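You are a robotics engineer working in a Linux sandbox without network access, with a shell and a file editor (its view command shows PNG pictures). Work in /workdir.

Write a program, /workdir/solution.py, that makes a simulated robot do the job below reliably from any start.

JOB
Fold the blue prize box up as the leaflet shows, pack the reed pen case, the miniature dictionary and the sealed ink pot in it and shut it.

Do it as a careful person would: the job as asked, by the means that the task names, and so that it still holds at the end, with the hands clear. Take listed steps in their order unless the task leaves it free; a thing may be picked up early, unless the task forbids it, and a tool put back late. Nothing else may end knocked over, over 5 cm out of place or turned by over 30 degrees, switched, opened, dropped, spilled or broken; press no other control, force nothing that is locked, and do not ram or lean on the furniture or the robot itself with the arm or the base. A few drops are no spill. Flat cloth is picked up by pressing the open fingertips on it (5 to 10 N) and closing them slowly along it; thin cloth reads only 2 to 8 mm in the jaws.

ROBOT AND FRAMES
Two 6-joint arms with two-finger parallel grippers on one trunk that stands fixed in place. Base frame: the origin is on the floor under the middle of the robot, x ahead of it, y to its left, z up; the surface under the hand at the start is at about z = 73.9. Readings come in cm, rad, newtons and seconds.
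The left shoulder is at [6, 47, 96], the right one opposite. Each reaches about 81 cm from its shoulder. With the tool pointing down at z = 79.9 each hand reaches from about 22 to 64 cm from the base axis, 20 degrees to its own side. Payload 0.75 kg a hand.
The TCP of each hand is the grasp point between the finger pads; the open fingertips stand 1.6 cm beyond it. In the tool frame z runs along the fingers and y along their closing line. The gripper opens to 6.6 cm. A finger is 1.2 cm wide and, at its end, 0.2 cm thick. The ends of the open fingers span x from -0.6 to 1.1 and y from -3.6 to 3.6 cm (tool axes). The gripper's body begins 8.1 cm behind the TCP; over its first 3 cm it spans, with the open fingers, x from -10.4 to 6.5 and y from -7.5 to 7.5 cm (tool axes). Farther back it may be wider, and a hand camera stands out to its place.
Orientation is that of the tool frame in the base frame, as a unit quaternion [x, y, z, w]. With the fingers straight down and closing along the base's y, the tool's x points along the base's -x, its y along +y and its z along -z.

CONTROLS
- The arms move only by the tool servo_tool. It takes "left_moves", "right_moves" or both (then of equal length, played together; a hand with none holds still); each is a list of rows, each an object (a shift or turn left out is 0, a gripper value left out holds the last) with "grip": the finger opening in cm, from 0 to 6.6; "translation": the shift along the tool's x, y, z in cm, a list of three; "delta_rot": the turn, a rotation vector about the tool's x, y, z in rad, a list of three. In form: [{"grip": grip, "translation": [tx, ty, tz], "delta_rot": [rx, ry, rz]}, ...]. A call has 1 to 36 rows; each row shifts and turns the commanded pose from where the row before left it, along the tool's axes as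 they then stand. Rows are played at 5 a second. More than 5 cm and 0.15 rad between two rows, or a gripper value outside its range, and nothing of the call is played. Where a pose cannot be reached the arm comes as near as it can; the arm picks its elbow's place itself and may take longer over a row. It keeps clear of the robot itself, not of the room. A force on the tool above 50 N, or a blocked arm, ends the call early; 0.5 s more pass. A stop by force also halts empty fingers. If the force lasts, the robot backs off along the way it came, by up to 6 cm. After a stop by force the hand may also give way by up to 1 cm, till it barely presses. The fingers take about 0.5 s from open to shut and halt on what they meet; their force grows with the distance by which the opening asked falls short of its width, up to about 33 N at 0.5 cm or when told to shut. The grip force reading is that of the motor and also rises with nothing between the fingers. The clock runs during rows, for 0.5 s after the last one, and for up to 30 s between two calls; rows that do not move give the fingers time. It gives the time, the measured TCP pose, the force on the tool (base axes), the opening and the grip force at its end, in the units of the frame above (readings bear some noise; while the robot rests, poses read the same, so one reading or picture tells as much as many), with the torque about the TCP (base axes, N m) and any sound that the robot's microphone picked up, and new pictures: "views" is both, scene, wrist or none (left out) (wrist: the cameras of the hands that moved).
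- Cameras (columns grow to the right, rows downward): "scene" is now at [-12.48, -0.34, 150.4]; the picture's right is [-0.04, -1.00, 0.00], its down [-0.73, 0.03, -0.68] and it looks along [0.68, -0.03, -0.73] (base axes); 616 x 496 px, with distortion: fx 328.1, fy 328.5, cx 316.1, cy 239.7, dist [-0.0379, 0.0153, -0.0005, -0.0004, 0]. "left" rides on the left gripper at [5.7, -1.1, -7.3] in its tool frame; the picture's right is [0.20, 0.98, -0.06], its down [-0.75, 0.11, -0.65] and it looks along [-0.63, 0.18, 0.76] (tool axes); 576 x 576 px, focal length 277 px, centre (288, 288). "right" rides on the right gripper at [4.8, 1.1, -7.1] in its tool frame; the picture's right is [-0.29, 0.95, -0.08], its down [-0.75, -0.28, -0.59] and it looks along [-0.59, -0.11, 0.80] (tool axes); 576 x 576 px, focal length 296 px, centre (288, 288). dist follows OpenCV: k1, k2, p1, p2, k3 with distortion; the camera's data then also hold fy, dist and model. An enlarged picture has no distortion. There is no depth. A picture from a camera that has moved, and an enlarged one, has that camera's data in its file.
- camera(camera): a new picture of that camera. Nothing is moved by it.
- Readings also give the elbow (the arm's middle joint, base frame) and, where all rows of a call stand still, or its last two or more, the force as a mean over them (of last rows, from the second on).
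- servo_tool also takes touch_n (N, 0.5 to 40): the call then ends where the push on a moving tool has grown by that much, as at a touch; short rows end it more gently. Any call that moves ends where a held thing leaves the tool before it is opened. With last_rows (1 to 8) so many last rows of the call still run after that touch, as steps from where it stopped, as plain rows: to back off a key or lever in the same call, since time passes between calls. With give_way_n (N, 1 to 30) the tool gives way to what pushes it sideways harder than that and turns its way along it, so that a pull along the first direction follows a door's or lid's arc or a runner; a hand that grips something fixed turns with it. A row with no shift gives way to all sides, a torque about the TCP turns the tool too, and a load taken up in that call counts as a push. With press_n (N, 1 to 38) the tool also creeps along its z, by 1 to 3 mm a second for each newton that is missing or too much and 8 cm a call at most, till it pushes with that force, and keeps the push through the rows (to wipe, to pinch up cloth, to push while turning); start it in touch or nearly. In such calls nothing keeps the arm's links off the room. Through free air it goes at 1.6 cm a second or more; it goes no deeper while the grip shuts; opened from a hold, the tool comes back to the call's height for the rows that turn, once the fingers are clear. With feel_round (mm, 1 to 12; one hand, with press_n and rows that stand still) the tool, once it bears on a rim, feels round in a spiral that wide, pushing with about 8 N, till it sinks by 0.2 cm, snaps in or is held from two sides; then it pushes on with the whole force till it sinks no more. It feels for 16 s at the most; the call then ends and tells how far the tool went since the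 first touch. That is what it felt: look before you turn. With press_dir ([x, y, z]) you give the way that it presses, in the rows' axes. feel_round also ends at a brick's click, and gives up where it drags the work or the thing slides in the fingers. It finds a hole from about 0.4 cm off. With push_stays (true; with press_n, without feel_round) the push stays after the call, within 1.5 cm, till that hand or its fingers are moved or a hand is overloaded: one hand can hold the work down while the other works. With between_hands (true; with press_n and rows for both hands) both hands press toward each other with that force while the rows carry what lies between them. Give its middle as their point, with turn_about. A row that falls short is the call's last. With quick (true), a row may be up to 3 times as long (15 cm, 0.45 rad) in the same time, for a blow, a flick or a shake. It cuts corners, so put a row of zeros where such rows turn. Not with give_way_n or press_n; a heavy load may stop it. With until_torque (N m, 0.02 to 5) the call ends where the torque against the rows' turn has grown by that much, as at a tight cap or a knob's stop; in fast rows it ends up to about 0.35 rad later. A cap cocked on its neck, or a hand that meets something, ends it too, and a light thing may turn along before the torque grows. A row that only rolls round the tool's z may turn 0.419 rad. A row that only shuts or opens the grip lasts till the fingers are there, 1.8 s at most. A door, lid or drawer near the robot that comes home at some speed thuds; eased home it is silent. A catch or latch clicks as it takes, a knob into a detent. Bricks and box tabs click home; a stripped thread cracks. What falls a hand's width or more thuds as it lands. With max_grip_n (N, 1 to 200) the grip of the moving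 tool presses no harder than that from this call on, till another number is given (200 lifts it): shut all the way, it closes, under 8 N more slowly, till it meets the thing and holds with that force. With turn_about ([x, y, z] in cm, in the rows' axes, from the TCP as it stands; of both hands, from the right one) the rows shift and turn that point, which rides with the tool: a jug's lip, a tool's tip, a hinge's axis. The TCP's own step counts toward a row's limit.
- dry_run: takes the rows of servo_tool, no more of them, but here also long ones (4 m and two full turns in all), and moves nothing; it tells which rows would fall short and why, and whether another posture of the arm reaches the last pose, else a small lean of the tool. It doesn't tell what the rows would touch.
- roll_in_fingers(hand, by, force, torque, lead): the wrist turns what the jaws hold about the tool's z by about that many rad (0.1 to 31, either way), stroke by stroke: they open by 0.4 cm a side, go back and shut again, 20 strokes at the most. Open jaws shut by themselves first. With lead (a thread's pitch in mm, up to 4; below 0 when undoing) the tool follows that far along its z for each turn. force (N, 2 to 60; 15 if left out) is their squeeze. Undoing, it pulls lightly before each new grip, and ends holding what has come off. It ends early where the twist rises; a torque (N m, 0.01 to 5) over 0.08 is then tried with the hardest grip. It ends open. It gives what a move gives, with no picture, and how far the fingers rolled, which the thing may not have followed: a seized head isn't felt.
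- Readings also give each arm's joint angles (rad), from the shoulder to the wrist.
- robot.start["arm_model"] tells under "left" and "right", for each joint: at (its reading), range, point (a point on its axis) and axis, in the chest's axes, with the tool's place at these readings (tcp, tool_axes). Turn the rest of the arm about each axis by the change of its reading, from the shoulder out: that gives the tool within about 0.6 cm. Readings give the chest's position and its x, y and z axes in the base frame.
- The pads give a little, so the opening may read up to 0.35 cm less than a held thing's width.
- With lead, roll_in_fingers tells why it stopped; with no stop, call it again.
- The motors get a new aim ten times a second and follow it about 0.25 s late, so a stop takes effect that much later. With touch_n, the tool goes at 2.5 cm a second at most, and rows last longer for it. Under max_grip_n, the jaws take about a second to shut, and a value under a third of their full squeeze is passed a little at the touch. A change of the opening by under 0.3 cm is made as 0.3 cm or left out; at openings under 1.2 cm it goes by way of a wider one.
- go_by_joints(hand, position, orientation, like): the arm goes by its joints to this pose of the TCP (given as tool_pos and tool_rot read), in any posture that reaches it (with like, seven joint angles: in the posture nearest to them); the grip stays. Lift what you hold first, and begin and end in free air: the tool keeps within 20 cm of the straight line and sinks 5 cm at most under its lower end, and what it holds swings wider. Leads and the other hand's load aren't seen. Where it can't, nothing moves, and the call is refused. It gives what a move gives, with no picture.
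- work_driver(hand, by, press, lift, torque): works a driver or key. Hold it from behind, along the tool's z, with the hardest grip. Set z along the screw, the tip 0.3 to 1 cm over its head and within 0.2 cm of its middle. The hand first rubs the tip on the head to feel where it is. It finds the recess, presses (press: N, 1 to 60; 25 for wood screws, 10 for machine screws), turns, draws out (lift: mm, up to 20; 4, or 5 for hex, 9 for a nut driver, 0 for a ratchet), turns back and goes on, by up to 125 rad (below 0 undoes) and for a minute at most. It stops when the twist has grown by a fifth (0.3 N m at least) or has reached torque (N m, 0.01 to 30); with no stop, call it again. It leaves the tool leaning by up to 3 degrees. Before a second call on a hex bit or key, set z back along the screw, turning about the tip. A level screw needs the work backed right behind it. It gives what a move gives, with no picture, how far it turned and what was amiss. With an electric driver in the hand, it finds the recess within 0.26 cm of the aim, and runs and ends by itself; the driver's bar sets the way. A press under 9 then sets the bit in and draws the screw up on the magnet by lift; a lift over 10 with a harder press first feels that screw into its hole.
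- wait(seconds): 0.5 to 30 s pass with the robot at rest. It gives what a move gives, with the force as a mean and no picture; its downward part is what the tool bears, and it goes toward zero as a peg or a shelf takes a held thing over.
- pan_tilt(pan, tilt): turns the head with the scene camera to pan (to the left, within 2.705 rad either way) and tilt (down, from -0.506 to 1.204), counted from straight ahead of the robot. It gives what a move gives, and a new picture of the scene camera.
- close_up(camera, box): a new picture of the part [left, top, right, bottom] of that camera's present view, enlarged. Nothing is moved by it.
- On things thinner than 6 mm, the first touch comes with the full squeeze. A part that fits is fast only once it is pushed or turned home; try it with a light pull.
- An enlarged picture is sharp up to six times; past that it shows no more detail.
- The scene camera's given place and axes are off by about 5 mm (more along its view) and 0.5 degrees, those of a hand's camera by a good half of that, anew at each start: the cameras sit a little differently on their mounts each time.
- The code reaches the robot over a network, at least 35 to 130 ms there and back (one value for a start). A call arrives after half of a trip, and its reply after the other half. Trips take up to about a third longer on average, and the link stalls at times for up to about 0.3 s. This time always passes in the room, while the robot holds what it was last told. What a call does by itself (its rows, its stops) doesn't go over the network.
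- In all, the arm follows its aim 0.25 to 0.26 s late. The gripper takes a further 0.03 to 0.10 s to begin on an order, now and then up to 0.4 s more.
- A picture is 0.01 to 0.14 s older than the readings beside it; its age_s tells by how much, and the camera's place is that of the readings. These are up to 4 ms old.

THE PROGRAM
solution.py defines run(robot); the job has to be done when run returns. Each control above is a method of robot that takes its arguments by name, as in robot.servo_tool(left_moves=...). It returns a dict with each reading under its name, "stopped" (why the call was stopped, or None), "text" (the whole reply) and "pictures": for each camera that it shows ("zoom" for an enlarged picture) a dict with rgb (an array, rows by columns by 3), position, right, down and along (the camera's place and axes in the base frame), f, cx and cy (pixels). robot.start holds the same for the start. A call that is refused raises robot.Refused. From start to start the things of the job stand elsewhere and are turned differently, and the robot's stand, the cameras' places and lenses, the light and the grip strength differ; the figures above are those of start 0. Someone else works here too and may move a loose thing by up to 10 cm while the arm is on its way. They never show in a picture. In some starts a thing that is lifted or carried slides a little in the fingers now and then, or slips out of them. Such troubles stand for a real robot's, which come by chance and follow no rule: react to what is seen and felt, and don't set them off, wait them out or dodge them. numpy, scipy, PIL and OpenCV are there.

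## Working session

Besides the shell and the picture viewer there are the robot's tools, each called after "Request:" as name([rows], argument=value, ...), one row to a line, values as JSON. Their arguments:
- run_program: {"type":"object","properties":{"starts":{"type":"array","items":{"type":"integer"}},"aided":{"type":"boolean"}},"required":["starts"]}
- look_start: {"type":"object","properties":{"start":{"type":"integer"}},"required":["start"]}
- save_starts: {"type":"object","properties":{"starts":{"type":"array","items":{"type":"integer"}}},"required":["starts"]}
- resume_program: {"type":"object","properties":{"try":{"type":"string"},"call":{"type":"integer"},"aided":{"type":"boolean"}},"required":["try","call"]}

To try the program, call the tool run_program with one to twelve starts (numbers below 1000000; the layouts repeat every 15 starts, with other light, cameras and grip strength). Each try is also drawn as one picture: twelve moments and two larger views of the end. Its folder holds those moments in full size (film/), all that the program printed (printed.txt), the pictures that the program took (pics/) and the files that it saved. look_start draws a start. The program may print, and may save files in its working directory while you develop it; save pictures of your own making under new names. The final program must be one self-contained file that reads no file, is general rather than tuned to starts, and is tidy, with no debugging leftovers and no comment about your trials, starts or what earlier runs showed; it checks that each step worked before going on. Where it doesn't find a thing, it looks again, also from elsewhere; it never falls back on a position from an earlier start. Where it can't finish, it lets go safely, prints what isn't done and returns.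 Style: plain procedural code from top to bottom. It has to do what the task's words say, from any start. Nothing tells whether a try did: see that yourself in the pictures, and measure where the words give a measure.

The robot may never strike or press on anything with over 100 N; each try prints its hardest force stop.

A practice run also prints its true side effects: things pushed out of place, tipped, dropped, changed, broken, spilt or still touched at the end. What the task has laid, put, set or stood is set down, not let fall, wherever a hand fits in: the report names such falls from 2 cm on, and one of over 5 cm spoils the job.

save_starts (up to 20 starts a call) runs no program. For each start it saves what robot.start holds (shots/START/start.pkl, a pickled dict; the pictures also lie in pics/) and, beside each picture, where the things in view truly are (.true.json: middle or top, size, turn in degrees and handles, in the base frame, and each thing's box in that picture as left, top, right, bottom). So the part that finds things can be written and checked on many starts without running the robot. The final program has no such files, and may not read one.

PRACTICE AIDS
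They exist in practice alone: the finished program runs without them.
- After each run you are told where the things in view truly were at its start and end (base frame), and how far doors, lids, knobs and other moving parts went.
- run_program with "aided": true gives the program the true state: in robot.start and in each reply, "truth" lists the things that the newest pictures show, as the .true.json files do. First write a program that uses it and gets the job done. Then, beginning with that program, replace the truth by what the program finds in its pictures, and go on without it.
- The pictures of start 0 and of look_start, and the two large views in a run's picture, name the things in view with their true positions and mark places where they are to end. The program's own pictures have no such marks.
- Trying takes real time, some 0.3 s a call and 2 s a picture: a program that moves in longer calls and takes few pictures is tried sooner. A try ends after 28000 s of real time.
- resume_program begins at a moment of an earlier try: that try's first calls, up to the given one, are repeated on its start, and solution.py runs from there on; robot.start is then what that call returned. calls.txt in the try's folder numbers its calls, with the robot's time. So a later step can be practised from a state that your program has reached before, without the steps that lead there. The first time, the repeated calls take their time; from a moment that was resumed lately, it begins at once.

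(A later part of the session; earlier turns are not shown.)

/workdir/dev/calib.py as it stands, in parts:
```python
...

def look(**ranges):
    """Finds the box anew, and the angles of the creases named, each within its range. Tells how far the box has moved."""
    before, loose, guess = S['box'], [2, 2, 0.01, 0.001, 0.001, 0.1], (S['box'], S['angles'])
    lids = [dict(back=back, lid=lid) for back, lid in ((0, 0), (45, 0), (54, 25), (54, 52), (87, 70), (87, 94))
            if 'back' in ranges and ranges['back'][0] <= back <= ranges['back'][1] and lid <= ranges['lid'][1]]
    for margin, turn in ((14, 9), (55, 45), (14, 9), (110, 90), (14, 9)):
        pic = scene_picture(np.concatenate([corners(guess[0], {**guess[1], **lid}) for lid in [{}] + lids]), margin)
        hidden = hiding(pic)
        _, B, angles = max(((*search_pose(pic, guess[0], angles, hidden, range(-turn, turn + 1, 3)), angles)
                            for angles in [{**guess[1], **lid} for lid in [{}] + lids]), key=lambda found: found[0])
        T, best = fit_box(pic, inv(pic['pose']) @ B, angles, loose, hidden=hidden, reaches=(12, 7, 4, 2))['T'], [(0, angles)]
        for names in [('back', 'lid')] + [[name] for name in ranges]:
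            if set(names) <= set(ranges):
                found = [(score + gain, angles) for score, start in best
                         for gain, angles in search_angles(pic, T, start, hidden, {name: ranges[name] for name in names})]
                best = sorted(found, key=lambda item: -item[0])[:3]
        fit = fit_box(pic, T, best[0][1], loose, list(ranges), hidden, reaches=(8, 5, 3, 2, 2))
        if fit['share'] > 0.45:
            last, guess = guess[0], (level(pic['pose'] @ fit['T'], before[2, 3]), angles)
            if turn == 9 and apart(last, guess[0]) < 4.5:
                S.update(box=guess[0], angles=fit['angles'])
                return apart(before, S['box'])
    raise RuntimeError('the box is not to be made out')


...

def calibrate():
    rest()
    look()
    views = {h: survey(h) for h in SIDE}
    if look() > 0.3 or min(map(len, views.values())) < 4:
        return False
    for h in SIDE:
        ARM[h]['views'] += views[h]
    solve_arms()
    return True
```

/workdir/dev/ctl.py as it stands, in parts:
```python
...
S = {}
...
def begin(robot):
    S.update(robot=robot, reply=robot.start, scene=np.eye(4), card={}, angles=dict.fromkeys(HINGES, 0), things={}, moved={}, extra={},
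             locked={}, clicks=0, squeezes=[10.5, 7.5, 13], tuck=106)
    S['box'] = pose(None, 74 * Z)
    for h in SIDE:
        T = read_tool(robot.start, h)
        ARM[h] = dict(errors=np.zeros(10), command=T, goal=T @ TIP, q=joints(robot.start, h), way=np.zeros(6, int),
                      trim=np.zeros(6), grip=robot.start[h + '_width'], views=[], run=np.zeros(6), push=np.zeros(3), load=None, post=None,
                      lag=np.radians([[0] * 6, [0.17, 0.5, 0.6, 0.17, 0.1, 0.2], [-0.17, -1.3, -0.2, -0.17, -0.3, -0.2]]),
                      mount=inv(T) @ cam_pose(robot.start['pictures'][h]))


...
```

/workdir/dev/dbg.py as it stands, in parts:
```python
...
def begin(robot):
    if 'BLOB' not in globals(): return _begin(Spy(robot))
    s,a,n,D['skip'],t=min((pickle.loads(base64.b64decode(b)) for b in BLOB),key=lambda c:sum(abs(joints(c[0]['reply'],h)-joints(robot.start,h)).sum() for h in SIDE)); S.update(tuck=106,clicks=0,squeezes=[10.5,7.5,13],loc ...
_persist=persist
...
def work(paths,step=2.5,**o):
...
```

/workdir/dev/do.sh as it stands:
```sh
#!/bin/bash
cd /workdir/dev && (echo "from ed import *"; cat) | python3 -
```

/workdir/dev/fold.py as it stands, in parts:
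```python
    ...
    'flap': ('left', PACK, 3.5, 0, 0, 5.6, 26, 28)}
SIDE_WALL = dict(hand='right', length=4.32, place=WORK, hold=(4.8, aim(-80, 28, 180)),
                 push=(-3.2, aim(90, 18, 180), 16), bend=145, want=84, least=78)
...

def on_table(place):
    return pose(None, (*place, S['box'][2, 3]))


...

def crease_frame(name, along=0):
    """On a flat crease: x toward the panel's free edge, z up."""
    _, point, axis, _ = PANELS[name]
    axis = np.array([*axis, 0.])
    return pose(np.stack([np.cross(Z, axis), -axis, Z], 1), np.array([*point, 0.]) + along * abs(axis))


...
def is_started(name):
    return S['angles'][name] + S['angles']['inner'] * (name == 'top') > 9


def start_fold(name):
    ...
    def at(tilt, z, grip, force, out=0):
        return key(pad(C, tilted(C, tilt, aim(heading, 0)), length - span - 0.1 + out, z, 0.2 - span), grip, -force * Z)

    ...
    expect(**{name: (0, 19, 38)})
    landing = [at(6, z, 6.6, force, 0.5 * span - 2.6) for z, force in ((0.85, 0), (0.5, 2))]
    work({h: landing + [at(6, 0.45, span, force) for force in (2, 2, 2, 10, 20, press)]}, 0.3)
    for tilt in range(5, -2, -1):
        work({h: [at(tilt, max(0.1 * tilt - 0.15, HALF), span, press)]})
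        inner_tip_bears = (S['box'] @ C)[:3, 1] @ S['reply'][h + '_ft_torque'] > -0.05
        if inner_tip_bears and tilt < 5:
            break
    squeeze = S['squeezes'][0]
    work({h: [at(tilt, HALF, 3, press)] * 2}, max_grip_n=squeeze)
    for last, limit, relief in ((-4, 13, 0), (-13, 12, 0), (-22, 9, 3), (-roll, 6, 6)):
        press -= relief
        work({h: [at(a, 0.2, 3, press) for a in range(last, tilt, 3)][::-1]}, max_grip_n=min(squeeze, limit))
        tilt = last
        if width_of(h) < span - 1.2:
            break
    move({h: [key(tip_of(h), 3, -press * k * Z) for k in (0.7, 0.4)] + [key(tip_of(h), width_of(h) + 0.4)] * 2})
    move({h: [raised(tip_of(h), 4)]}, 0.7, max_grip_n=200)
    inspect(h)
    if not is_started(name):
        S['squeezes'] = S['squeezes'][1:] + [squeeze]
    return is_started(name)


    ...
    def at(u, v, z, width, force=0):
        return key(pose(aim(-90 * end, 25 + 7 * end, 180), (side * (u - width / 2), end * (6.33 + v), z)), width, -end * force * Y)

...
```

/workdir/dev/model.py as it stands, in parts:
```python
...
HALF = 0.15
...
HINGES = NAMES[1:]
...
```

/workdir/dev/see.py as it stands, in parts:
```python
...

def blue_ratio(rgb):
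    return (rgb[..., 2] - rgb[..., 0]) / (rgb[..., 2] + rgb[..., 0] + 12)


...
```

```bash
cd /workdir && dev/do.sh <<'E'
sub('fold.py',"""    squeeze = S['squeezes'][0]
    work({h: [at(tilt, HALF, 3, press)] * 2}, max_grip_n=squeeze)
    for last, limit, relief in ((-4, 13, 0), (-13, 12, 0), (-22, 9, 3), (-roll, 6, 6)):
""","""    S['tries'][name] += 1
    squeeze = SQUEEZES[(S['tries'][name] - 1) % len(SQUEEZES)]
    work({h: [at(tilt - less, HALF, 3, press) for less in (0, 0, 0.5, 1, 1.5, 2)]}, max_grip_n=squeeze)
    tilt -= 2
    for last, limit, relief in ((-10, 22, 0), (-16, 16, 1), (-23, 13, 3), (-roll, 10, 5)):
""")
sub('fold.py',"""    if not is_started(name):
        S['squeezes'] = S['squeezes'][1:] + [squeeze]
""","")
sub('fold.py',"SIDE_WALL = dict(","SQUEEZES = (20, 14, 22, 11)\nSIDE_WALL = dict(")
sub('ctl.py',"squeezes=[10.5, 7.5, 13]","tries=dict.fromkeys(HINGES, 0)")
sub('dbg.py',"squeezes=[10.5,7.5,13]","tries=dict.fromkeys(HINGES,0)")
E
python3 dev/sm.py 098_start79 7 7 | cut -c1-300; grep -A14 "== 7 slide" runs/098_start79/log.txt | grep look | cut -c1-60 | uniq | head -30; python3 dev/sm.py 098_start79 24 29 | cut -c1-500; python3 - <<'E'
s=open('/workdir/dev/fold.py').read()
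print(s[s.index('def on_table'):s.index('def crease_frame')])
E
```

```text
##### 098_start79
7 slide_box #53 | CHECK 54 {'right far': -0.9} | d2.4 | FAILED slide_box
7 slide_box #61 | d2.6 | FAILED slide_box
7 slide_box #69 | d2.2 | FAILED slide_box
7 slide_box #77 | d1.9 | FAILED slide_box
7 slide_box #85 | d1.5
   look #55 d0.0 s0.85 (43.1 -11.3 25.7)   
   look #58 d0.0 s0.84 (43.1 -11.3 25.7)   
   look #61 d2.4 s0.86 (37.6 -8.6 8.0)   
   look #63 d0.0 s0.87 (37.6 -8.6 8.0)   
   look #66 d0.0 s0.86 (37.6 -8.6 8.0)   
   look #69 d2.6 s0.87 (37.6 -8.1 8.0)   
   look #71 d0.0 s0.87 (37.6 -8.1 8.0)   
   look #74 d0.0 s0.86 (37.6 -8.1 8.0)   
   look #77 d2.2 s0.88 (37.9 -8.0 6.4)   
   look #79 d0.0 s0.87 (37.9 -8.0 6.4)   
   look #82 d0.0 s0.86 (37.9 -8.0 6.3)   
   look #85 d1.9 s0.88 (38.2 -7.9 4.9)   
   look #87 d0.0 s0.89 (38.2 -7.9 4.9)   
   look #89 d0.0 s0.86 (38.2 -7.9 4.9)   
   look #92 d1.5 s0.90 (38.8 -7.6 2.6)   
   look #94 d0.0 s0.88 (38.8 -7.7 2.6)   
   look #121 d0.0 s0.89 (38.8 -7.6 2.6)   
   look #123 d0.0 s0.98 (38.9 -7.7 2.6)   
   look #129 d0.0 s0.96 (38.9 -7.7 2.6)   
   look #141 d1.2 s0.88 (39.9 -7.2 1.5) near=19  
   look #143 d0.0 s0.89 (39.9 -7.2 1.5)   
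   look #147 d0.0 s0.87 (39.9 -7.2 1.4)   
   look #150 d0.3 s0.92 (39.5 -8.7 -0.1)   
##### 098_start79
24 fold_wall flap #444 | CHECK 461 {'hands': -0.4} | ins e(0.1 0.1 -0.0) p7 | (flap=92) | flap=53
25 raise_back #467 | (inner=91 lid=9) | back=45 lid=1 top=88
26 pack case #489 | CHECK 493 {'left far': -1.0} | l[1]err [-0.5 0.1] 0 | CHECK 495 {'left far': -1.7} | CHECK 500 {'left far': -3.0} | case->[39.8, -1.4, 91.4] 0.0 1 | far_be=85 | case->[40.1, -1.5, 75.3] 0.0 0
27 pack dictionary #518 | r[11]err [ 0.5 -0. ] 0 | CHECK 529 {'right far': -0.1} | dictionary->[36.9, -7.2, 81.0] -91.0 0 | case->[40.0, -1.8, 75.3] 0.0 0 | dictionary->[37.0, -7.4, 75.6] -91.0 0 | d0.4
28 pack pot #541 | pot->[44.4, -7.3, 81.1] -89.0 1 | pot->[44.6, -7.5, 75.7] -89.0 0
29 shut_lid #564 | d0.4 back=91 far_be=90 lid=60 near_be=90 EST far_be 83/90 | ins e(0.0 -0.1 -0.1) p3 | ins e(0.2 -0.1 1.2) p2 | (far_wing=87 flap=88 lid=92) | (flap=87) | EST lid 1/93 flap -5/87 far_wing 0/87? near_wing 32/91 | FAILED shut_lid
29 shut_lid #598 | EST lid 1/93 flap -5/87 near_wing 32/91 | EST lid 1/93 flap -5/87 far_wing 0/88 near_wing 32/91 | EST lid 1/93 flap -5/87 far_wing 0/88 near_wing 32/91 | !! back=87 flap=84 lid=95 EST lid 50/95 flap -5/84 far_be 83/89 far_wing 42/88 near_wing 100/91 | CHECK 612 {'hands': -1.3} | CHECK 617 {'hands': -1.9} | ins e(-0.0 -0.1 -0.1) p1 | ins e(0.1 -0.0 0.7) p2 | () | () | d0.7 EST near_wing 86/91
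def on_table(place):
    return pose(None, (*place, S['box'][2, 3]))


def slide_blank(target):
    """At each end of the blank one fingertip rides on the card, which keeps the other on its edge and off the table."""
    def hooks(share, out, z, down=0, inward=0):
        B, keys = between(S['box'], target, share), {}
        for h, name, length in (('right', 'inner', 4.12), ('left', 'flap', 3.53)):
            C = crease_frame(name)
            tip = leaned(h, B @ pad(C, tilted(C, 6), length + out, z, 1.8), B[:3, 1])
            keys[h] = key(inv(S['box']) @ tip, 1.8, -down * Z - inward * SIDE[h] * Y)
        return keys

    reach(hooks(0, 0.8, 1.4), within=0.25)
    way = [hooks(0, 0.8, 0.5), hooks(0, 0.8, HALF, 7), hooks(0, 0, HALF, 7, 3)]
    way += [hooks(share, 0, HALF, 7, 7.5) for share in (0, 0.25, 0.5, 0.75, 1, 1)]
    way += [hooks(1, 0, HALF, 7), hooks(1, 0.5, HALF, 2), hooks(1, 0.8, 2)]
    work({h: [keys[h] for keys in way] for h in SIDE}, 0.5)
    S['box'] = target


def wall_grip(grip, B=np.eye(4), force=0, z=2.8):
    return key(B @ pose(UPRIGHT, (0, -6.32, z)), grip, -force * Z)


def take_box_to(target):
    """Grips the front wall and slides the box by it."""
    reach({'right': wall_grip(3.5)})
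    work({'right': [wall_grip(0.5)] * 5 + [wall_grip(0.5, inv(S['box']) @ target)] * 2}, 0.8, turn=0.04, max_grip_n=20)
    S['box'] = target


def let_wall_go():
    work({'right': [wall_grip(0.5)] * 3 + [wall_grip(3.5)] * 3 + [wall_grip(3.5, z=7)]}, max_grip_n=200)


def slide_box(place, within=2.5):
    """Brings the box to where the arms reach the next piece of work well."""
    if apart(S['box'], on_table(place)) > within:
        if S['locked']:
            take_box_to(on_table(place))
            let_wall_go()
        else:
            slide_blank(on_table(place))
        inspect(*SIDE)
    return apart(S['box'], on_table(place)) <= within
```

```bash
cd /workdir && sed -n '/== 29/,$p' runs/098_start79/log.txt | grep -E "look|insist" | cut -c1-130; cat dev/v.py dev/tl.py; python3 - <<'E'
s=open('/workdir/dev/calib.py').read()
print(s[s.index('def look'):s.index('def calibrate')])
s=open('/workdir/dev/see.py').read()
print(s[s.index('def blue'):] if 'def blue' in s else s)
E
```

```text
   look #565 d0.0 s0.73 (39.3 -5.8 0.1)   
   look #567 d0.0 s0.73 (39.4 -5.8 0.1)   
   look #570 d0.0 s0.74 (39.3 -5.8 0.1)   
   look #576 d0.4 s0.89 (39.0 -6.1 -0.7) back=91 far_be=90 lid=60 near_be=90  EST far_be 83/90
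   insist right goal [ 0.   -3.52  8.78] at [ 0.03 -3.62  8.66] push [ 0.   2.5 -1.5] F [4.0, 1.1, -0.3] w 3.79 0.7
   insist left goal [0.   4.54 5.14] at [0.16 4.45 6.39] push [0.  1.9 0. ] F [7.2, -1.9, 15.9] w 6.19 0.1
   look #598 d0.1 s0.63 (39.1 -6.1 -0.4)   EST lid 1/93 flap -5/87 far_wing 0/87? near_wing 32/91
   look #599 d0.0 s0.62 (39.1 -6.1 -0.4)   EST lid 1/93 flap -5/87 near_wing 32/91
   look #601 d0.0 s0.62 (39.1 -6.1 -0.4)   EST lid 1/93 flap -5/87 far_wing 0/88 near_wing 32/91
   look #604 d0.0 s0.62 (39.1 -6.1 -0.4)   EST lid 1/93 flap -5/87 far_wing 0/88 near_wing 32/91
   look #611!! d0.3 s0.60 (39.2 -6.3 -1.5) back=87 flap=84 lid=95  EST lid 50/95 flap -5/84 far_be 83/89 far_wing 42/88 near_wing 
   insist right goal [ 0.   -3.52  8.78] at [-0.04 -3.63  8.66] push [-0.  -1.   0.2] F [4.9, 4.2, -3.3] w 3.72 0.0
   insist left goal [-0.    4.54  5.14] at [0.14 4.5  5.86] push [0.1 2.2 0. ] F [-0.3, 0.0, -4.1] w 6.29 0.1
   look #635 d0.7 s0.91 (39.3 -6.9 -1.8)   EST near_wing 86/91
import sys; sys.path.insert(0,'/workdir/dev')
from tv import *
ims=[]
for f in sys.argv[2:]:
    d,pic=load(glob.glob('/workdir/runs/'+f+'*.pkl')[0])
    im=draw(pic,inv(pic['pose'])@S['box'],S['angles']) if sys.argv[1]=='d' else pic['rgb']
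    s=min(640/im.shape[1],480/im.shape[0]); im=cv2.resize(im,None,fx=s,fy=s,interpolation=cv2.INTER_AREA)
    c=np.zeros((480,640,3),'u1'); c[:im.shape[0],:im.shape[1]]=im[:480,:640]; ims.append(c)
ims+=[0*ims[0]]*(len(ims)%2)
cv2.imwrite('/tmp/t.png',np.vstack([np.hstack(ims[i:i+2]) for i in range(0,len(ims),2)])[...,::-1])
# tl.py RUNGLOB : re-run look() on recorded pictures with moved creases, compare with truth
from tv import *
import calib,dbg
from multiprocessing import Pool
def one(f):
    d,pic=load(f); m=S['moved']
    if not m: return ''
    old=dict(S['angles'])
    for k,(lo,hi) in m.items():
        if k[-3:] in('_fe','_be') and hi<=5: m[k]=(-40,4); S['angles'][k]=-12
        elif k in('near','far') and hi>100: S['angles'][k]=86
    calib.scene_picture=lambda *a:pic; t=time.time()
    try: dbg._look(**m)
    except RuntimeError: return f+' LOST\n'
    tr={k:(d['truth'][k]['now'],k in d['fresh']) for k in m}
    if any(abs(S['angles'][k]-(v if fr else old[k]))>4 for k,(v,fr) in tr.items()):
        return f[8:]+' %.1fs '%(time.time()-t)+' '.join('%s %.0f>%.0f/%.0f%s'%(k,old[k],S['angles'][k],v,'?'*(not fr)) for k,(v,fr) in tr.items())+'\n'
    return '.'
print(''.join(Pool(8).map(one,sorted(sum((glob.glob('../runs/%s*/s_*_look.pkl'%a) for a in sys.argv[1:]),[])))))
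def look(**ranges):
    """Finds the box anew, and the angles of the creases named, each within its range. Tells how far the box has moved."""
    before, loose, guess = S['box'], [2, 2, 0.01, 0.001, 0.001, 0.1], (S['box'], S['angles'])
    lids = [dict(back=back, lid=lid) for back, lid in ((0, 0), (45, 0), (54, 25), (54, 52), (87, 70), (87, 94))
            if 'back' in ranges and ranges['back'][0] <= back <= ranges['back'][1] and lid <= ranges['lid'][1]]
    for margin, turn in ((14, 9), (55, 45), (14, 9), (110, 90), (14, 9)):
        pic = scene_picture(np.concatenate([corners(guess[0], {**guess[1], **lid}) for lid in [{}] + lids]), margin)
        hidden = hiding(pic)
        _, B, angles = max(((*search_pose(pic, guess[0], angles, hidden, range(-turn, turn + 1, 3)), angles)
                            for angles in [{**guess[1], **lid} for lid in [{}] + lids]), key=lambda found: found[0])
        T, best = fit_box(pic, inv(pic['pose']) @ B, angles, loose, hidden=hidden, reaches=(12, 7, 4, 2))['T'], [(0, angles)]
        for names in [('back', 'lid')] + [[name] for name in ranges]:
            if set(names) <= set(ranges):
                found = [(score + gain, angles) for score, start in best
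                         for gain, angles in search_angles(pic, T, start, hidden, {name: ranges[name] for name in names})]
                best = sorted(found, key=lambda item: -item[0])[:3]
        fit = fit_box(pic, T, best[0][1], loose, list(ranges), hidden, reaches=(8, 5, 3, 2, 2))
        if fit['share'] > 0.45:
            last, guess = guess[0], (level(pic['pose'] @ fit['T'], before[2, 3]), angles)
            if turn == 9 and apart(last, guess[0]) < 4.5:
                S.update(box=guess[0], angles=fit['angles'])
                return apart(before, S['box'])
    raise RuntimeError('the box is not to be made out')


def view_weight(fit):
    """Square root of a fit's information, with some doubt added about where the camera stood."""
    C = inv(fit['T'])
    lever = np.eye(6)
    lever[:3, 3:] = np.cross(np.eye(3), C[:3, 3])
    doubt = np.linalg.inv(fit['info'] + 1e-3 * np.eye(6)) + lever @ np.diag([0.04] * 3 + [0.0015] * 3) ** 2 @ lever.T
    return np.linalg.cholesky(np.linalg.inv(doubt)).T


def survey(h):
    """Views of the flat blank from several postures of an arm; they also show where its fingers are."""
    B, s, pics, views = S['box'], SIDE[h], [], []
    for heading, lean, roll, back, height in ((50, 5, 0, 4, 20), (5, 25, 40, 5, 14), (20, 20, -30, 8, 17), (60, 20, -55, 6, 13),
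                                              (100, 35, -30, 12, 10), (95, 20, 50, 6, 16)):
        R = aim(-s * heading, lean, s * roll)
        ahead = unit((R @ ARM[h]['mount'][:3, 2]) * [1, 1, 0])
        move({h: [reachable(h, pose(R, apply(B, [0, 4, height]) - back * ahead), 1.5)] * 2}, step=3.5, within=9)
        pic = hand_picture(h)
        fit = fit_box(pic, inv(pic['pose']) @ B, {}, [5] * 3 + [0.1] * 3, hidden=hiding(pic, h), reaches=(60, 40, 25, 15, 8, 5, 3, 2))
        pics.append(pic)
        if fit['count'] > 50 and fit['share'] > 0.5:
            views.append((S['reply'], inv(S['scene']) @ B, fit['T'], view_weight(fit)))
    S['card'][h] = np.median([p['card'] for p in pics])
    ARM[h]['fingers'] = fit_fingers(pics, inv(cam_pose(pic)) @ read_tool(S['reply'], h), width_of(h))
    rest([h])
    return views


def solve_arms():
    """Fits both arms' errors, their cameras' mounts and the scene camera's place to the views taken."""
    spread = np.r_[np.radians([1.6, 0.8, 1, 4, 2.2, 2, 0.03, 0.2, 0.4, 0.3]), [0.3] * 3, [0.005] * 3]

    def unpack(x):
        shift = S['box'] @ pose(rz(0.03 * x[3]), 1.5 * x[:3]) @ inv(S['box'])
        return shift, {h: x[4 + 16 * i:20 + 16 * i] * spread for i, h in enumerate(SIDE)}

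    def misfit(x):
        shift, values = unpack(x)
        out = [x[:14], x[20:30]]
        for h, v in values.items():
            M, info = ARM[h]['fingers']
            out.append(np.linalg.cholesky(info).T @ v[10:])
            for reply, blank, seen, weight in ARM[h]['views']:
                camera = true_tool(reply, h, v[:10]) @ inv(M @ nudge(v[10:]))
                out.append(weight @ gap(inv(camera @ seen) @ shift @ S['scene'] @ blank, np.eye(4)))
        return np.concatenate(out)

    shift, values = unpack(least_squares(misfit, np.zeros(36), loss='soft_l1', f_scale=3, max_nfev=25, ftol=1e-3).x)
    S.update(box=shift @ S['box'], scene=shift @ S['scene'])
    for h, v in values.items():
        arm = ARM[h]
        arm.update(errors=v[:10], mount=inv(arm['fingers'][0] @ nudge(v[10:])), goal=fk(h, arm['q'] + joint_errors(h, arm['q'], v[:10])) @ TIP)



def blue_ratio(rgb):
    return (rgb[..., 2] - rgb[..., 0]) / (rgb[..., 2] + rgb[..., 0] + 12)


def prepare(pic, card=None):
    """Adds how much each pixel looks like the blue card; card is the card's blue ratio in this camera."""
    pic['soft'] = cv2.GaussianBlur(pic['rgb'].astype('f4'), (0, 0), 0.7)
    ratio = blue_ratio(pic['soft'])
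    if card is None:
        bluish = ratio[ratio > 0.12]
        card = np.percentile(bluish, 70) if len(bluish) > 100 else 0.35
    pic['card'] = card
    pic['blue'] = np.clip((ratio / card - 0.3) / 0.45, 0, 1) * (pic['soft'][..., 2] > 0.9 * pic['soft'][..., 1])
    pic['linear'] = pic['soft'][..., 2] - 0.6 * pic['soft'][..., 0]
    return pic


def box_solids(T, angles):
    return np.array([placed(s, T @ f) for s, f in zip(SOLIDS, frames(angles).values())])


def box_edges(pic, T, angles, hidden):
    """Edges that part blue from not blue, for a box at T in the camera's frame."""
    solids = np.array([*box_solids(T, angles), *hidden])
    G = np.array([T @ f for f in frames(angles).values()])[RIM_PANEL]
    Q = np.einsum('nij,nj->ni', G[:, :3, :3], RIM_POINT) + G[:, :3, 3]
    uv, normal = edge_normals(pic, Q, np.einsum('nij,nj->ni', G[:, :3, :3], RIM_ALONG))
    k = np.flatnonzero(in_view(pic, uv) & (Q[:, 2] > 2))
    k = k[cast(solids, Q[k] / Q[k, 2:])[0] > Q[k, 2] - 0.03]
    sides = []
    for s in (-1.2, 1.2):
        _, solid, plane = cast(solids, Q[k] / Q[k, 2:] + np.c_[s * normal[k] / pic['f'], np.zeros(len(k))])
        sides.append(np.where(solid >= len(NAMES), 9, (solid >= 0) & BLUE[solid % len(NAMES), plane]))
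    sign = sides[0] - sides[1]
    return k[abs(sign) == 1], sign[abs(sign) == 1]


def peak(strength, offsets):
    """Sub-pixel place and height of the highest point of each row."""
    k, i = np.clip(strength.argmax(1), 3, strength.shape[1] - 4), np.arange(len(strength))
    near = np.stack([strength[i, k + j] for j in range(-3, 4)], 1)
    w = np.maximum(near - 0.3 * near.max(1, keepdims=True), 1e-9)
    return offsets[k] + (offsets[1] - offsets[0]) * (w @ np.arange(-3, 4)) / w.sum(1), near.max(1)


def robust_step(J, e, scale, prior, pull):
    x = np.zeros(J.shape[1])
    for _ in range(8):
        w = 1 / (1 + ((e - J @ x) / scale) ** 2) / (3 * scale) ** 2
        info = (J.T * w) @ J
        x = np.linalg.solve(info + prior, (J.T * w) @ e + prior @ pull)
    return x, info


def fit_box(pic, T, angles, loose, hinges=(), hidden=(), reaches=(12, 8, 5, 3, 2)):
    """Fits the box's pose in the camera (loose: its six spreads) and some crease angles to the card's edges."""
    angles = dict(angles)
    prior = np.diag(1 / np.r_[loose, [0.3] * len(hinges)] ** 2)
    total = np.zeros(len(prior))
    for reach in reaches:
        k, sign = box_edges(pic, T, angles, hidden)
        if len(k) < 8:
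            return dict(T=T, angles=angles, count=0, share=0, info=0 * prior)
        F = frames(angles)
        G = np.array(list(F.values()))[RIM_PANEL[k]]
        P = np.einsum('nij,nj->ni', G[:, :3, :3], RIM_POINT[k]) + G[:, :3, 3]
        uv, normal = edge_normals(pic, apply(T, P), np.einsum('nij,nj->ni', G[:, :3, :3], RIM_ALONG[k]) @ T[:3, :3].T)
        normal *= sign[:, None]
        s = np.arange(-reach - 2.5, reach + 2.6, 0.5)
        line = uv[:, None] + s[:, None] * normal[:, None]
        blue, linear = sample(pic['blue'], line), sample(pic['linear'], line)
        s = s[2:-2]
        e, strength = peak((blue[:, :-4] - blue[:, 4:]) * (1 - 0.3 * (s / s[-1]) ** 2), s)
        e = peak((linear[:, :-4] - linear[:, 4:]) * (abs(s - e[:, None]) < 2.6), s)[0]
        ok = strength > 0.35
        g = pixel_slopes(pic, apply(T, P), normal) @ T[:3, :3]
        J = [g, np.cross(P, g)]
        for h in hinges:
            axis, point = F[h][:3, :2] @ PANELS[h][2], apply(F[h], [*PANELS[h][1], 0])
            J.append((CARRIED[h][RIM_PANEL[k]] * (np.cross(axis, P - point) * g).sum(1))[:, None])
        J = np.hstack(J)
        x, info = robust_step(J[ok], e[ok], reach / 5, prior, -total)
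        total += x
        T = T @ nudge(x)
        for h, a in zip(hinges, x[6:]):
            angles[h] = angles.get(h, 0) + np.degrees(a)
    good = ok & (abs(e - J @ x) < max(1.2, 0.1 * pic['f'] / max(T[2, 3], 50)))
    return dict(T=T, angles=angles, count=good.sum(), share=good.mean(), info=info, k=k, good=good, e=e - J @ x, g=g, ok=ok)


def pixel_grid(pic, stride, around=None):
    """Pixels at a stride, all over the picture or round some points of the camera's frame."""
    low, high = np.zeros(2), np.array(pic['rgb'].shape[1::-1]) - 1
    if around is not None:
        uv = np.clip(project(pic, around), low, high)
        low, high = uv.min(0), uv.max(0)
    return np.stack(np.meshgrid(*(np.arange(a, b + 1, stride) for a, b in zip(low, high))), -1)


def search_pose(pic, B, angles, hidden, turns):
    """The box slid and turned on the table to where its blue covers the picture's best, after the score of that."""
    view, uv = inv(pic['pose']), pixel_grid(pic, 4)
    ray = rays(pic, uv).reshape(-1, 3)
    blue = (sample(cv2.blur(pic['blue'], (3, 3)), uv) - 0.5) * (cast(np.array(hidden), ray)[1] < 0).reshape(uv.shape[:2])
    middle, best = project(pic, (view @ B)[:3, 3]), (-np.inf, B)
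    for turn in turns:
        turned = B @ pose(rz(np.radians(turn)))
        _, solid, plane = cast(box_solids(view @ turned, angles), ray)
        shape = ((solid >= 0) & BLUE[solid, plane]).reshape(blue.shape)
        score = cv2.matchTemplate(np.pad(blue, 40).astype('f4'), shape.astype('f4'), cv2.TM_CCORR)
        _, top, _, shift = cv2.minMaxLoc(score)
        if top > best[0]:
            best = (top, pose(turned[:3, :3], on_level(pic, middle + 4 * (np.array(shift) - 40), B[2, 3])))
    return best


def search_angles(pic, T, angles, hidden, ranges):
    """The angles within these ranges at which the box's blue covers the picture's well, each with what it gains."""
    moving, coarse = np.any([CARRIED[name] for name in ranges], 0), len(ranges)
    grid = [np.arange(low, high + 1, 3. * coarse - 1) for low, high in ranges.values()]
    tries = [{**angles, **dict(zip(ranges, values))} for values in product(*grid)] + [angles]
    names = [n for n, m in zip(NAMES, moving) if m]
    uv = pixel_grid(pic, 2.5 * coarse, np.concatenate([corners(T, a, names) for a in tries[::3] + tries[-2:]]))
    ray, blue = rays(pic, uv).reshape(-1, 3), sample(pic['blue'], uv).ravel() - 0.6
    behind, solid, plane = cast(box_solids(T, angles)[~moving], ray)
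    rest = (solid >= 0) & BLUE[~moving][solid, plane]
    blue *= cast(np.array(hidden), ray)[1] < 0
    scores = []
    for a in tries:
        depth, solid, plane = cast(box_solids(T, a)[moving], ray)
        change = sum(abs(a[name] - angles[name]) for name in ranges)
        scores.append(coarse ** 2 * blue @ np.where(depth < behind, BLUE[moving][solid, plane], rest) - 0.05 * change)
    gains = np.reshape(scores[:-1], list(map(len, grid))) - scores[-1]
    return [(gains.flat[i], tries[i]) for i in np.flatnonzero(gains == maximum_filter(gains, 7))]


def finger_rims(width):
    """Points and directions along the outline of both fingers as the hand's camera sees them, in the tool frame."""
    P, D = [], []
    y = width / 2 + 0.015
    for s in (-1, 1):
        for d in np.linspace(0.3, 3.8, 14):
            for start, way in (([-0.175, s * y, 1.78], [-0.353, s * 0.096, -1]), ([0.79, s * (y + 0.26), 1.78], [0.207, s * 0.422, -1])):
                P.append(np.array(start) + d * np.array(way))
                D.append(way)
        P += [[x, s * y, 1.78] for x in np.linspace(-0.02, 0.64, 8)]
        D += [X] * 8
    return np.array(P), np.array(D)


def fit_fingers(pics, M, width):
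    """The tool's true pose in its camera (M as given), from the open fingers in some pictures."""
    P, D = finger_rims(width)
    pic = pics[0]
    uv, normal = edge_normals(pic, apply(M, P), D @ M[:3, :3].T)
    a = np.arange(-0.9, 0.91, 0.06)
    grid = np.stack(np.meshgrid(a, a, a[::2]), -1).reshape(-1, 1, 3)
    uv = project(pic, apply(M, P) + grid)
    score = sum(np.minimum(np.linalg.norm(sample(p['soft'], uv + 2 * normal) - sample(p['soft'], uv - 2 * normal), axis=-1), 50).sum(1)
                for p in pics[:3])
    total = np.r_[grid[score.argmax(), 0] @ M[:3, :3], 0, 0, 0]
    prior = np.diag(1 / np.array([0.3] * 3 + [0.005] * 3) ** 2)
    for reach in (4, 2, 2):
        N = M @ nudge(total)
        uv, normal = edge_normals(pic, apply(N, P), D @ N[:3, :3].T)
        s = np.arange(-reach - 2.5, reach + 2.6, 0.5)
        lines = [sample(p['soft'], uv[:, None] + s[:, None] * normal[:, None]) for p in pics]
        e = peak(sum(np.linalg.norm(v[:, 4:] - v[:, :-4], axis=-1) for v in lines), s[2:-2])[0]
        g = pixel_slopes(pic, apply(N, P), normal) @ N[:3, :3]
        x, info = robust_step(np.c_[g, np.cross(P, g)], e, reach / 5, prior, -total)
        total += x
    return M @ nudge(total), info + prior


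def hull(points):
    """Planes of a solid given as two rings of four corners."""
    p = np.array(points, float)
    planes = []
    for a, b, c in ((0, 1, 2), (4, 5, 6), (0, 1, 5), (1, 2, 6), (2, 3, 7), (3, 0, 4)):
        n = unit(np.cross(p[b] - p[a], p[c] - p[a]))
        n *= np.sign(n @ (p[a] - p.mean(0)))
        planes.append(np.r_[n, -(p @ n).max()])
    return np.array(planes + planes[-1:] * 4)


def ring(x0, x1, y0, y1, z):
    return [(x0, y0, z), (x1, y0, z), (x1, y1, z), (x0, y1, z)]


def finger_solids(width):
    y = width / 2
    return [hull(ring(-0.4, 1.0, s * (y - 0.2), s * (y + 0.45), 2) + ring(-2.9, 3.3, s * (y + 0.3), s * (y + 3.3), -5.5)) for s in (-1, 1)]
```

```bash
cd /workdir/dev && python3 v.py n 098_start79/s_576 098_start79/s_598 098_start79/s_635 098_start81/s_53 2>&1 | tail -1; python3 sm.py 098_start81 28 28 | cut -c1-500; python3 sm.py 098_start76 26 26 | cut -c1-700; python3 sm.py 098_start77 21 21 | cut -c1-500;python3 sm.py 098_start78 28 28 | cut -c1-500; cat tv.py
```

```text
##### 098_start81
28 pack pot #499 | s0.47 | r[74]err [-0.2 0.3] 5 | pot->[43.0, -7.7, 81.6] 178.0 1 | ERROR pack pot the box is not to be made out | right goal [ 4.7 -1.4 6.57] at [ 4.66 -1.52 6.32] push [0. 0. 0.] F [-5.8, -7.3, -0.9] w 3.85 12.7 | let_go widths 6.55 3.85 | pot->[40.7, -40.3, 76.2] -179.0 0 | back=44
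28 pack pot #523 | r[102]err [-0.2 0.3] 7 | pot->[43.3, -7.6, 82.0] 174.0 0 | pot->[43.6, -8.1, 76.5] 175.0 0 | s[62]err [ 1.3 -0. ] -2 | FAILED pack pot
28 pack pot #548 | s[57]err [ 1.3 -0.1] -2 | r[91]err [ 0.7 -0.2] 6 | pot->[42.9, -7.7, 81.9] 172.0 1 | d0.4 | pot->[42.9, -8.5, 76.5] 171.0 0
##### 098_start76
26 pack case #391 | l[2]err [-0.5 0.2] 0 | CHECK 400 {'left far': -1.0} | ERROR pack case the grip has missed | left goal [13.63 35. 0.84] at [13.8 35. 0.74] push [0. 0. 0.] F [5.0, -2.5, -3.1] w 0.06 0.1 | let_go widths 0.06 6.55 | case->[58.0, 23.1, 75.5] -15.0 0
26 pack case #406 | s[] | CHECK 412 {'left far': -2.0} | l[3]err [-0.4 0.2] 0 | CHECK 414 {'left far': -2.8} | CHECK 419 {'left far': -4.2} | case->[39.7, -0.6, 92.8] 0.0 2 | case->[39.7, -0.8, 75.8] -1.0 0
##### 098_start77
21 start_fold flap #347 | [355 659s] stopped in row 1 (left hand): 50 N  | left goal [-0.25 23.9 0.03] at [-0.25 23.9 0.03] push [0. 0. 0.] F [1.2, -0.5, 8.0] w 5.54 0.1 | right goal [ -2.99 -19.92 11.04] at [ -2.99 -19.92 11.04] push [0. 0. 0.] F [0.4, 0.1, -0.8] w 3.46 0.3 | let_go widths 5.54 3.46 | d0.4
21 start_fold flap #360 | d0.9 flap=20
##### 098_start78
28 pack pot #506 | pot->[49.4, -35.6, 76.1] 180.0 0 | ERROR pack pot it is no longer there | right goal [ 1.93 -31.52 6.68] at [ 1.96 -31.53 6.75] push [0. 0. 0.] F [0.3, 1.7, 2.2] w 6.59 0.1 | let_go widths 6.55 6.59
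28 pack pot #515 | s[] | pot->[43.2, -6.9, 80.6] -178.0 1 | pot->[43.3, -6.9, 76.4] -178.0 0 | s[36, 206]err [0.7 0. ] 3
import sys,pickle,glob,time
from dbg import *
def load(f):
    d=pickle.load(open(f,'rb')); pic=d['pic']; pic['rgb']=cv2.imdecode(d['png'],1); prepare(pic,pic['card'])
    S.clear(); S.update(d['S']); ARM.update(d['ARM']); return d,pic
if __name__=='__main__':
    ims=[]
    for f in sorted(glob.glob('../runs/%s*/s_*_look.pkl'%sys.argv[1])):
        d,pic=load(f); m=S['moved']
        if not m: continue
        tr={k:(d['truth'][k]['now'],k in d['fresh']) for k in m}
        if any(abs(S['angles'][k]-v)>7 and fr for k,(v,fr) in tr.items()):
            print(f[8:],' '.join('%s %.0f/%.0f%s'%(k,S['angles'][k],v,'?'*(not fr)) for k,(v,fr) in tr.items()))
            ims.append(cv2.resize(draw(pic,inv(pic['pose'])@S['box'],S['angles']),(560,400),interpolation=cv2.INTER_AREA))
    ims=ims[:6]; ims+=[0*ims[0]]*(len(ims)%2)
    cv2.imwrite('/tmp/t.png',np.vstack([np.hstack(ims[i:i+2]) for i in range(0,len(ims),2)])[...,::-1])
```

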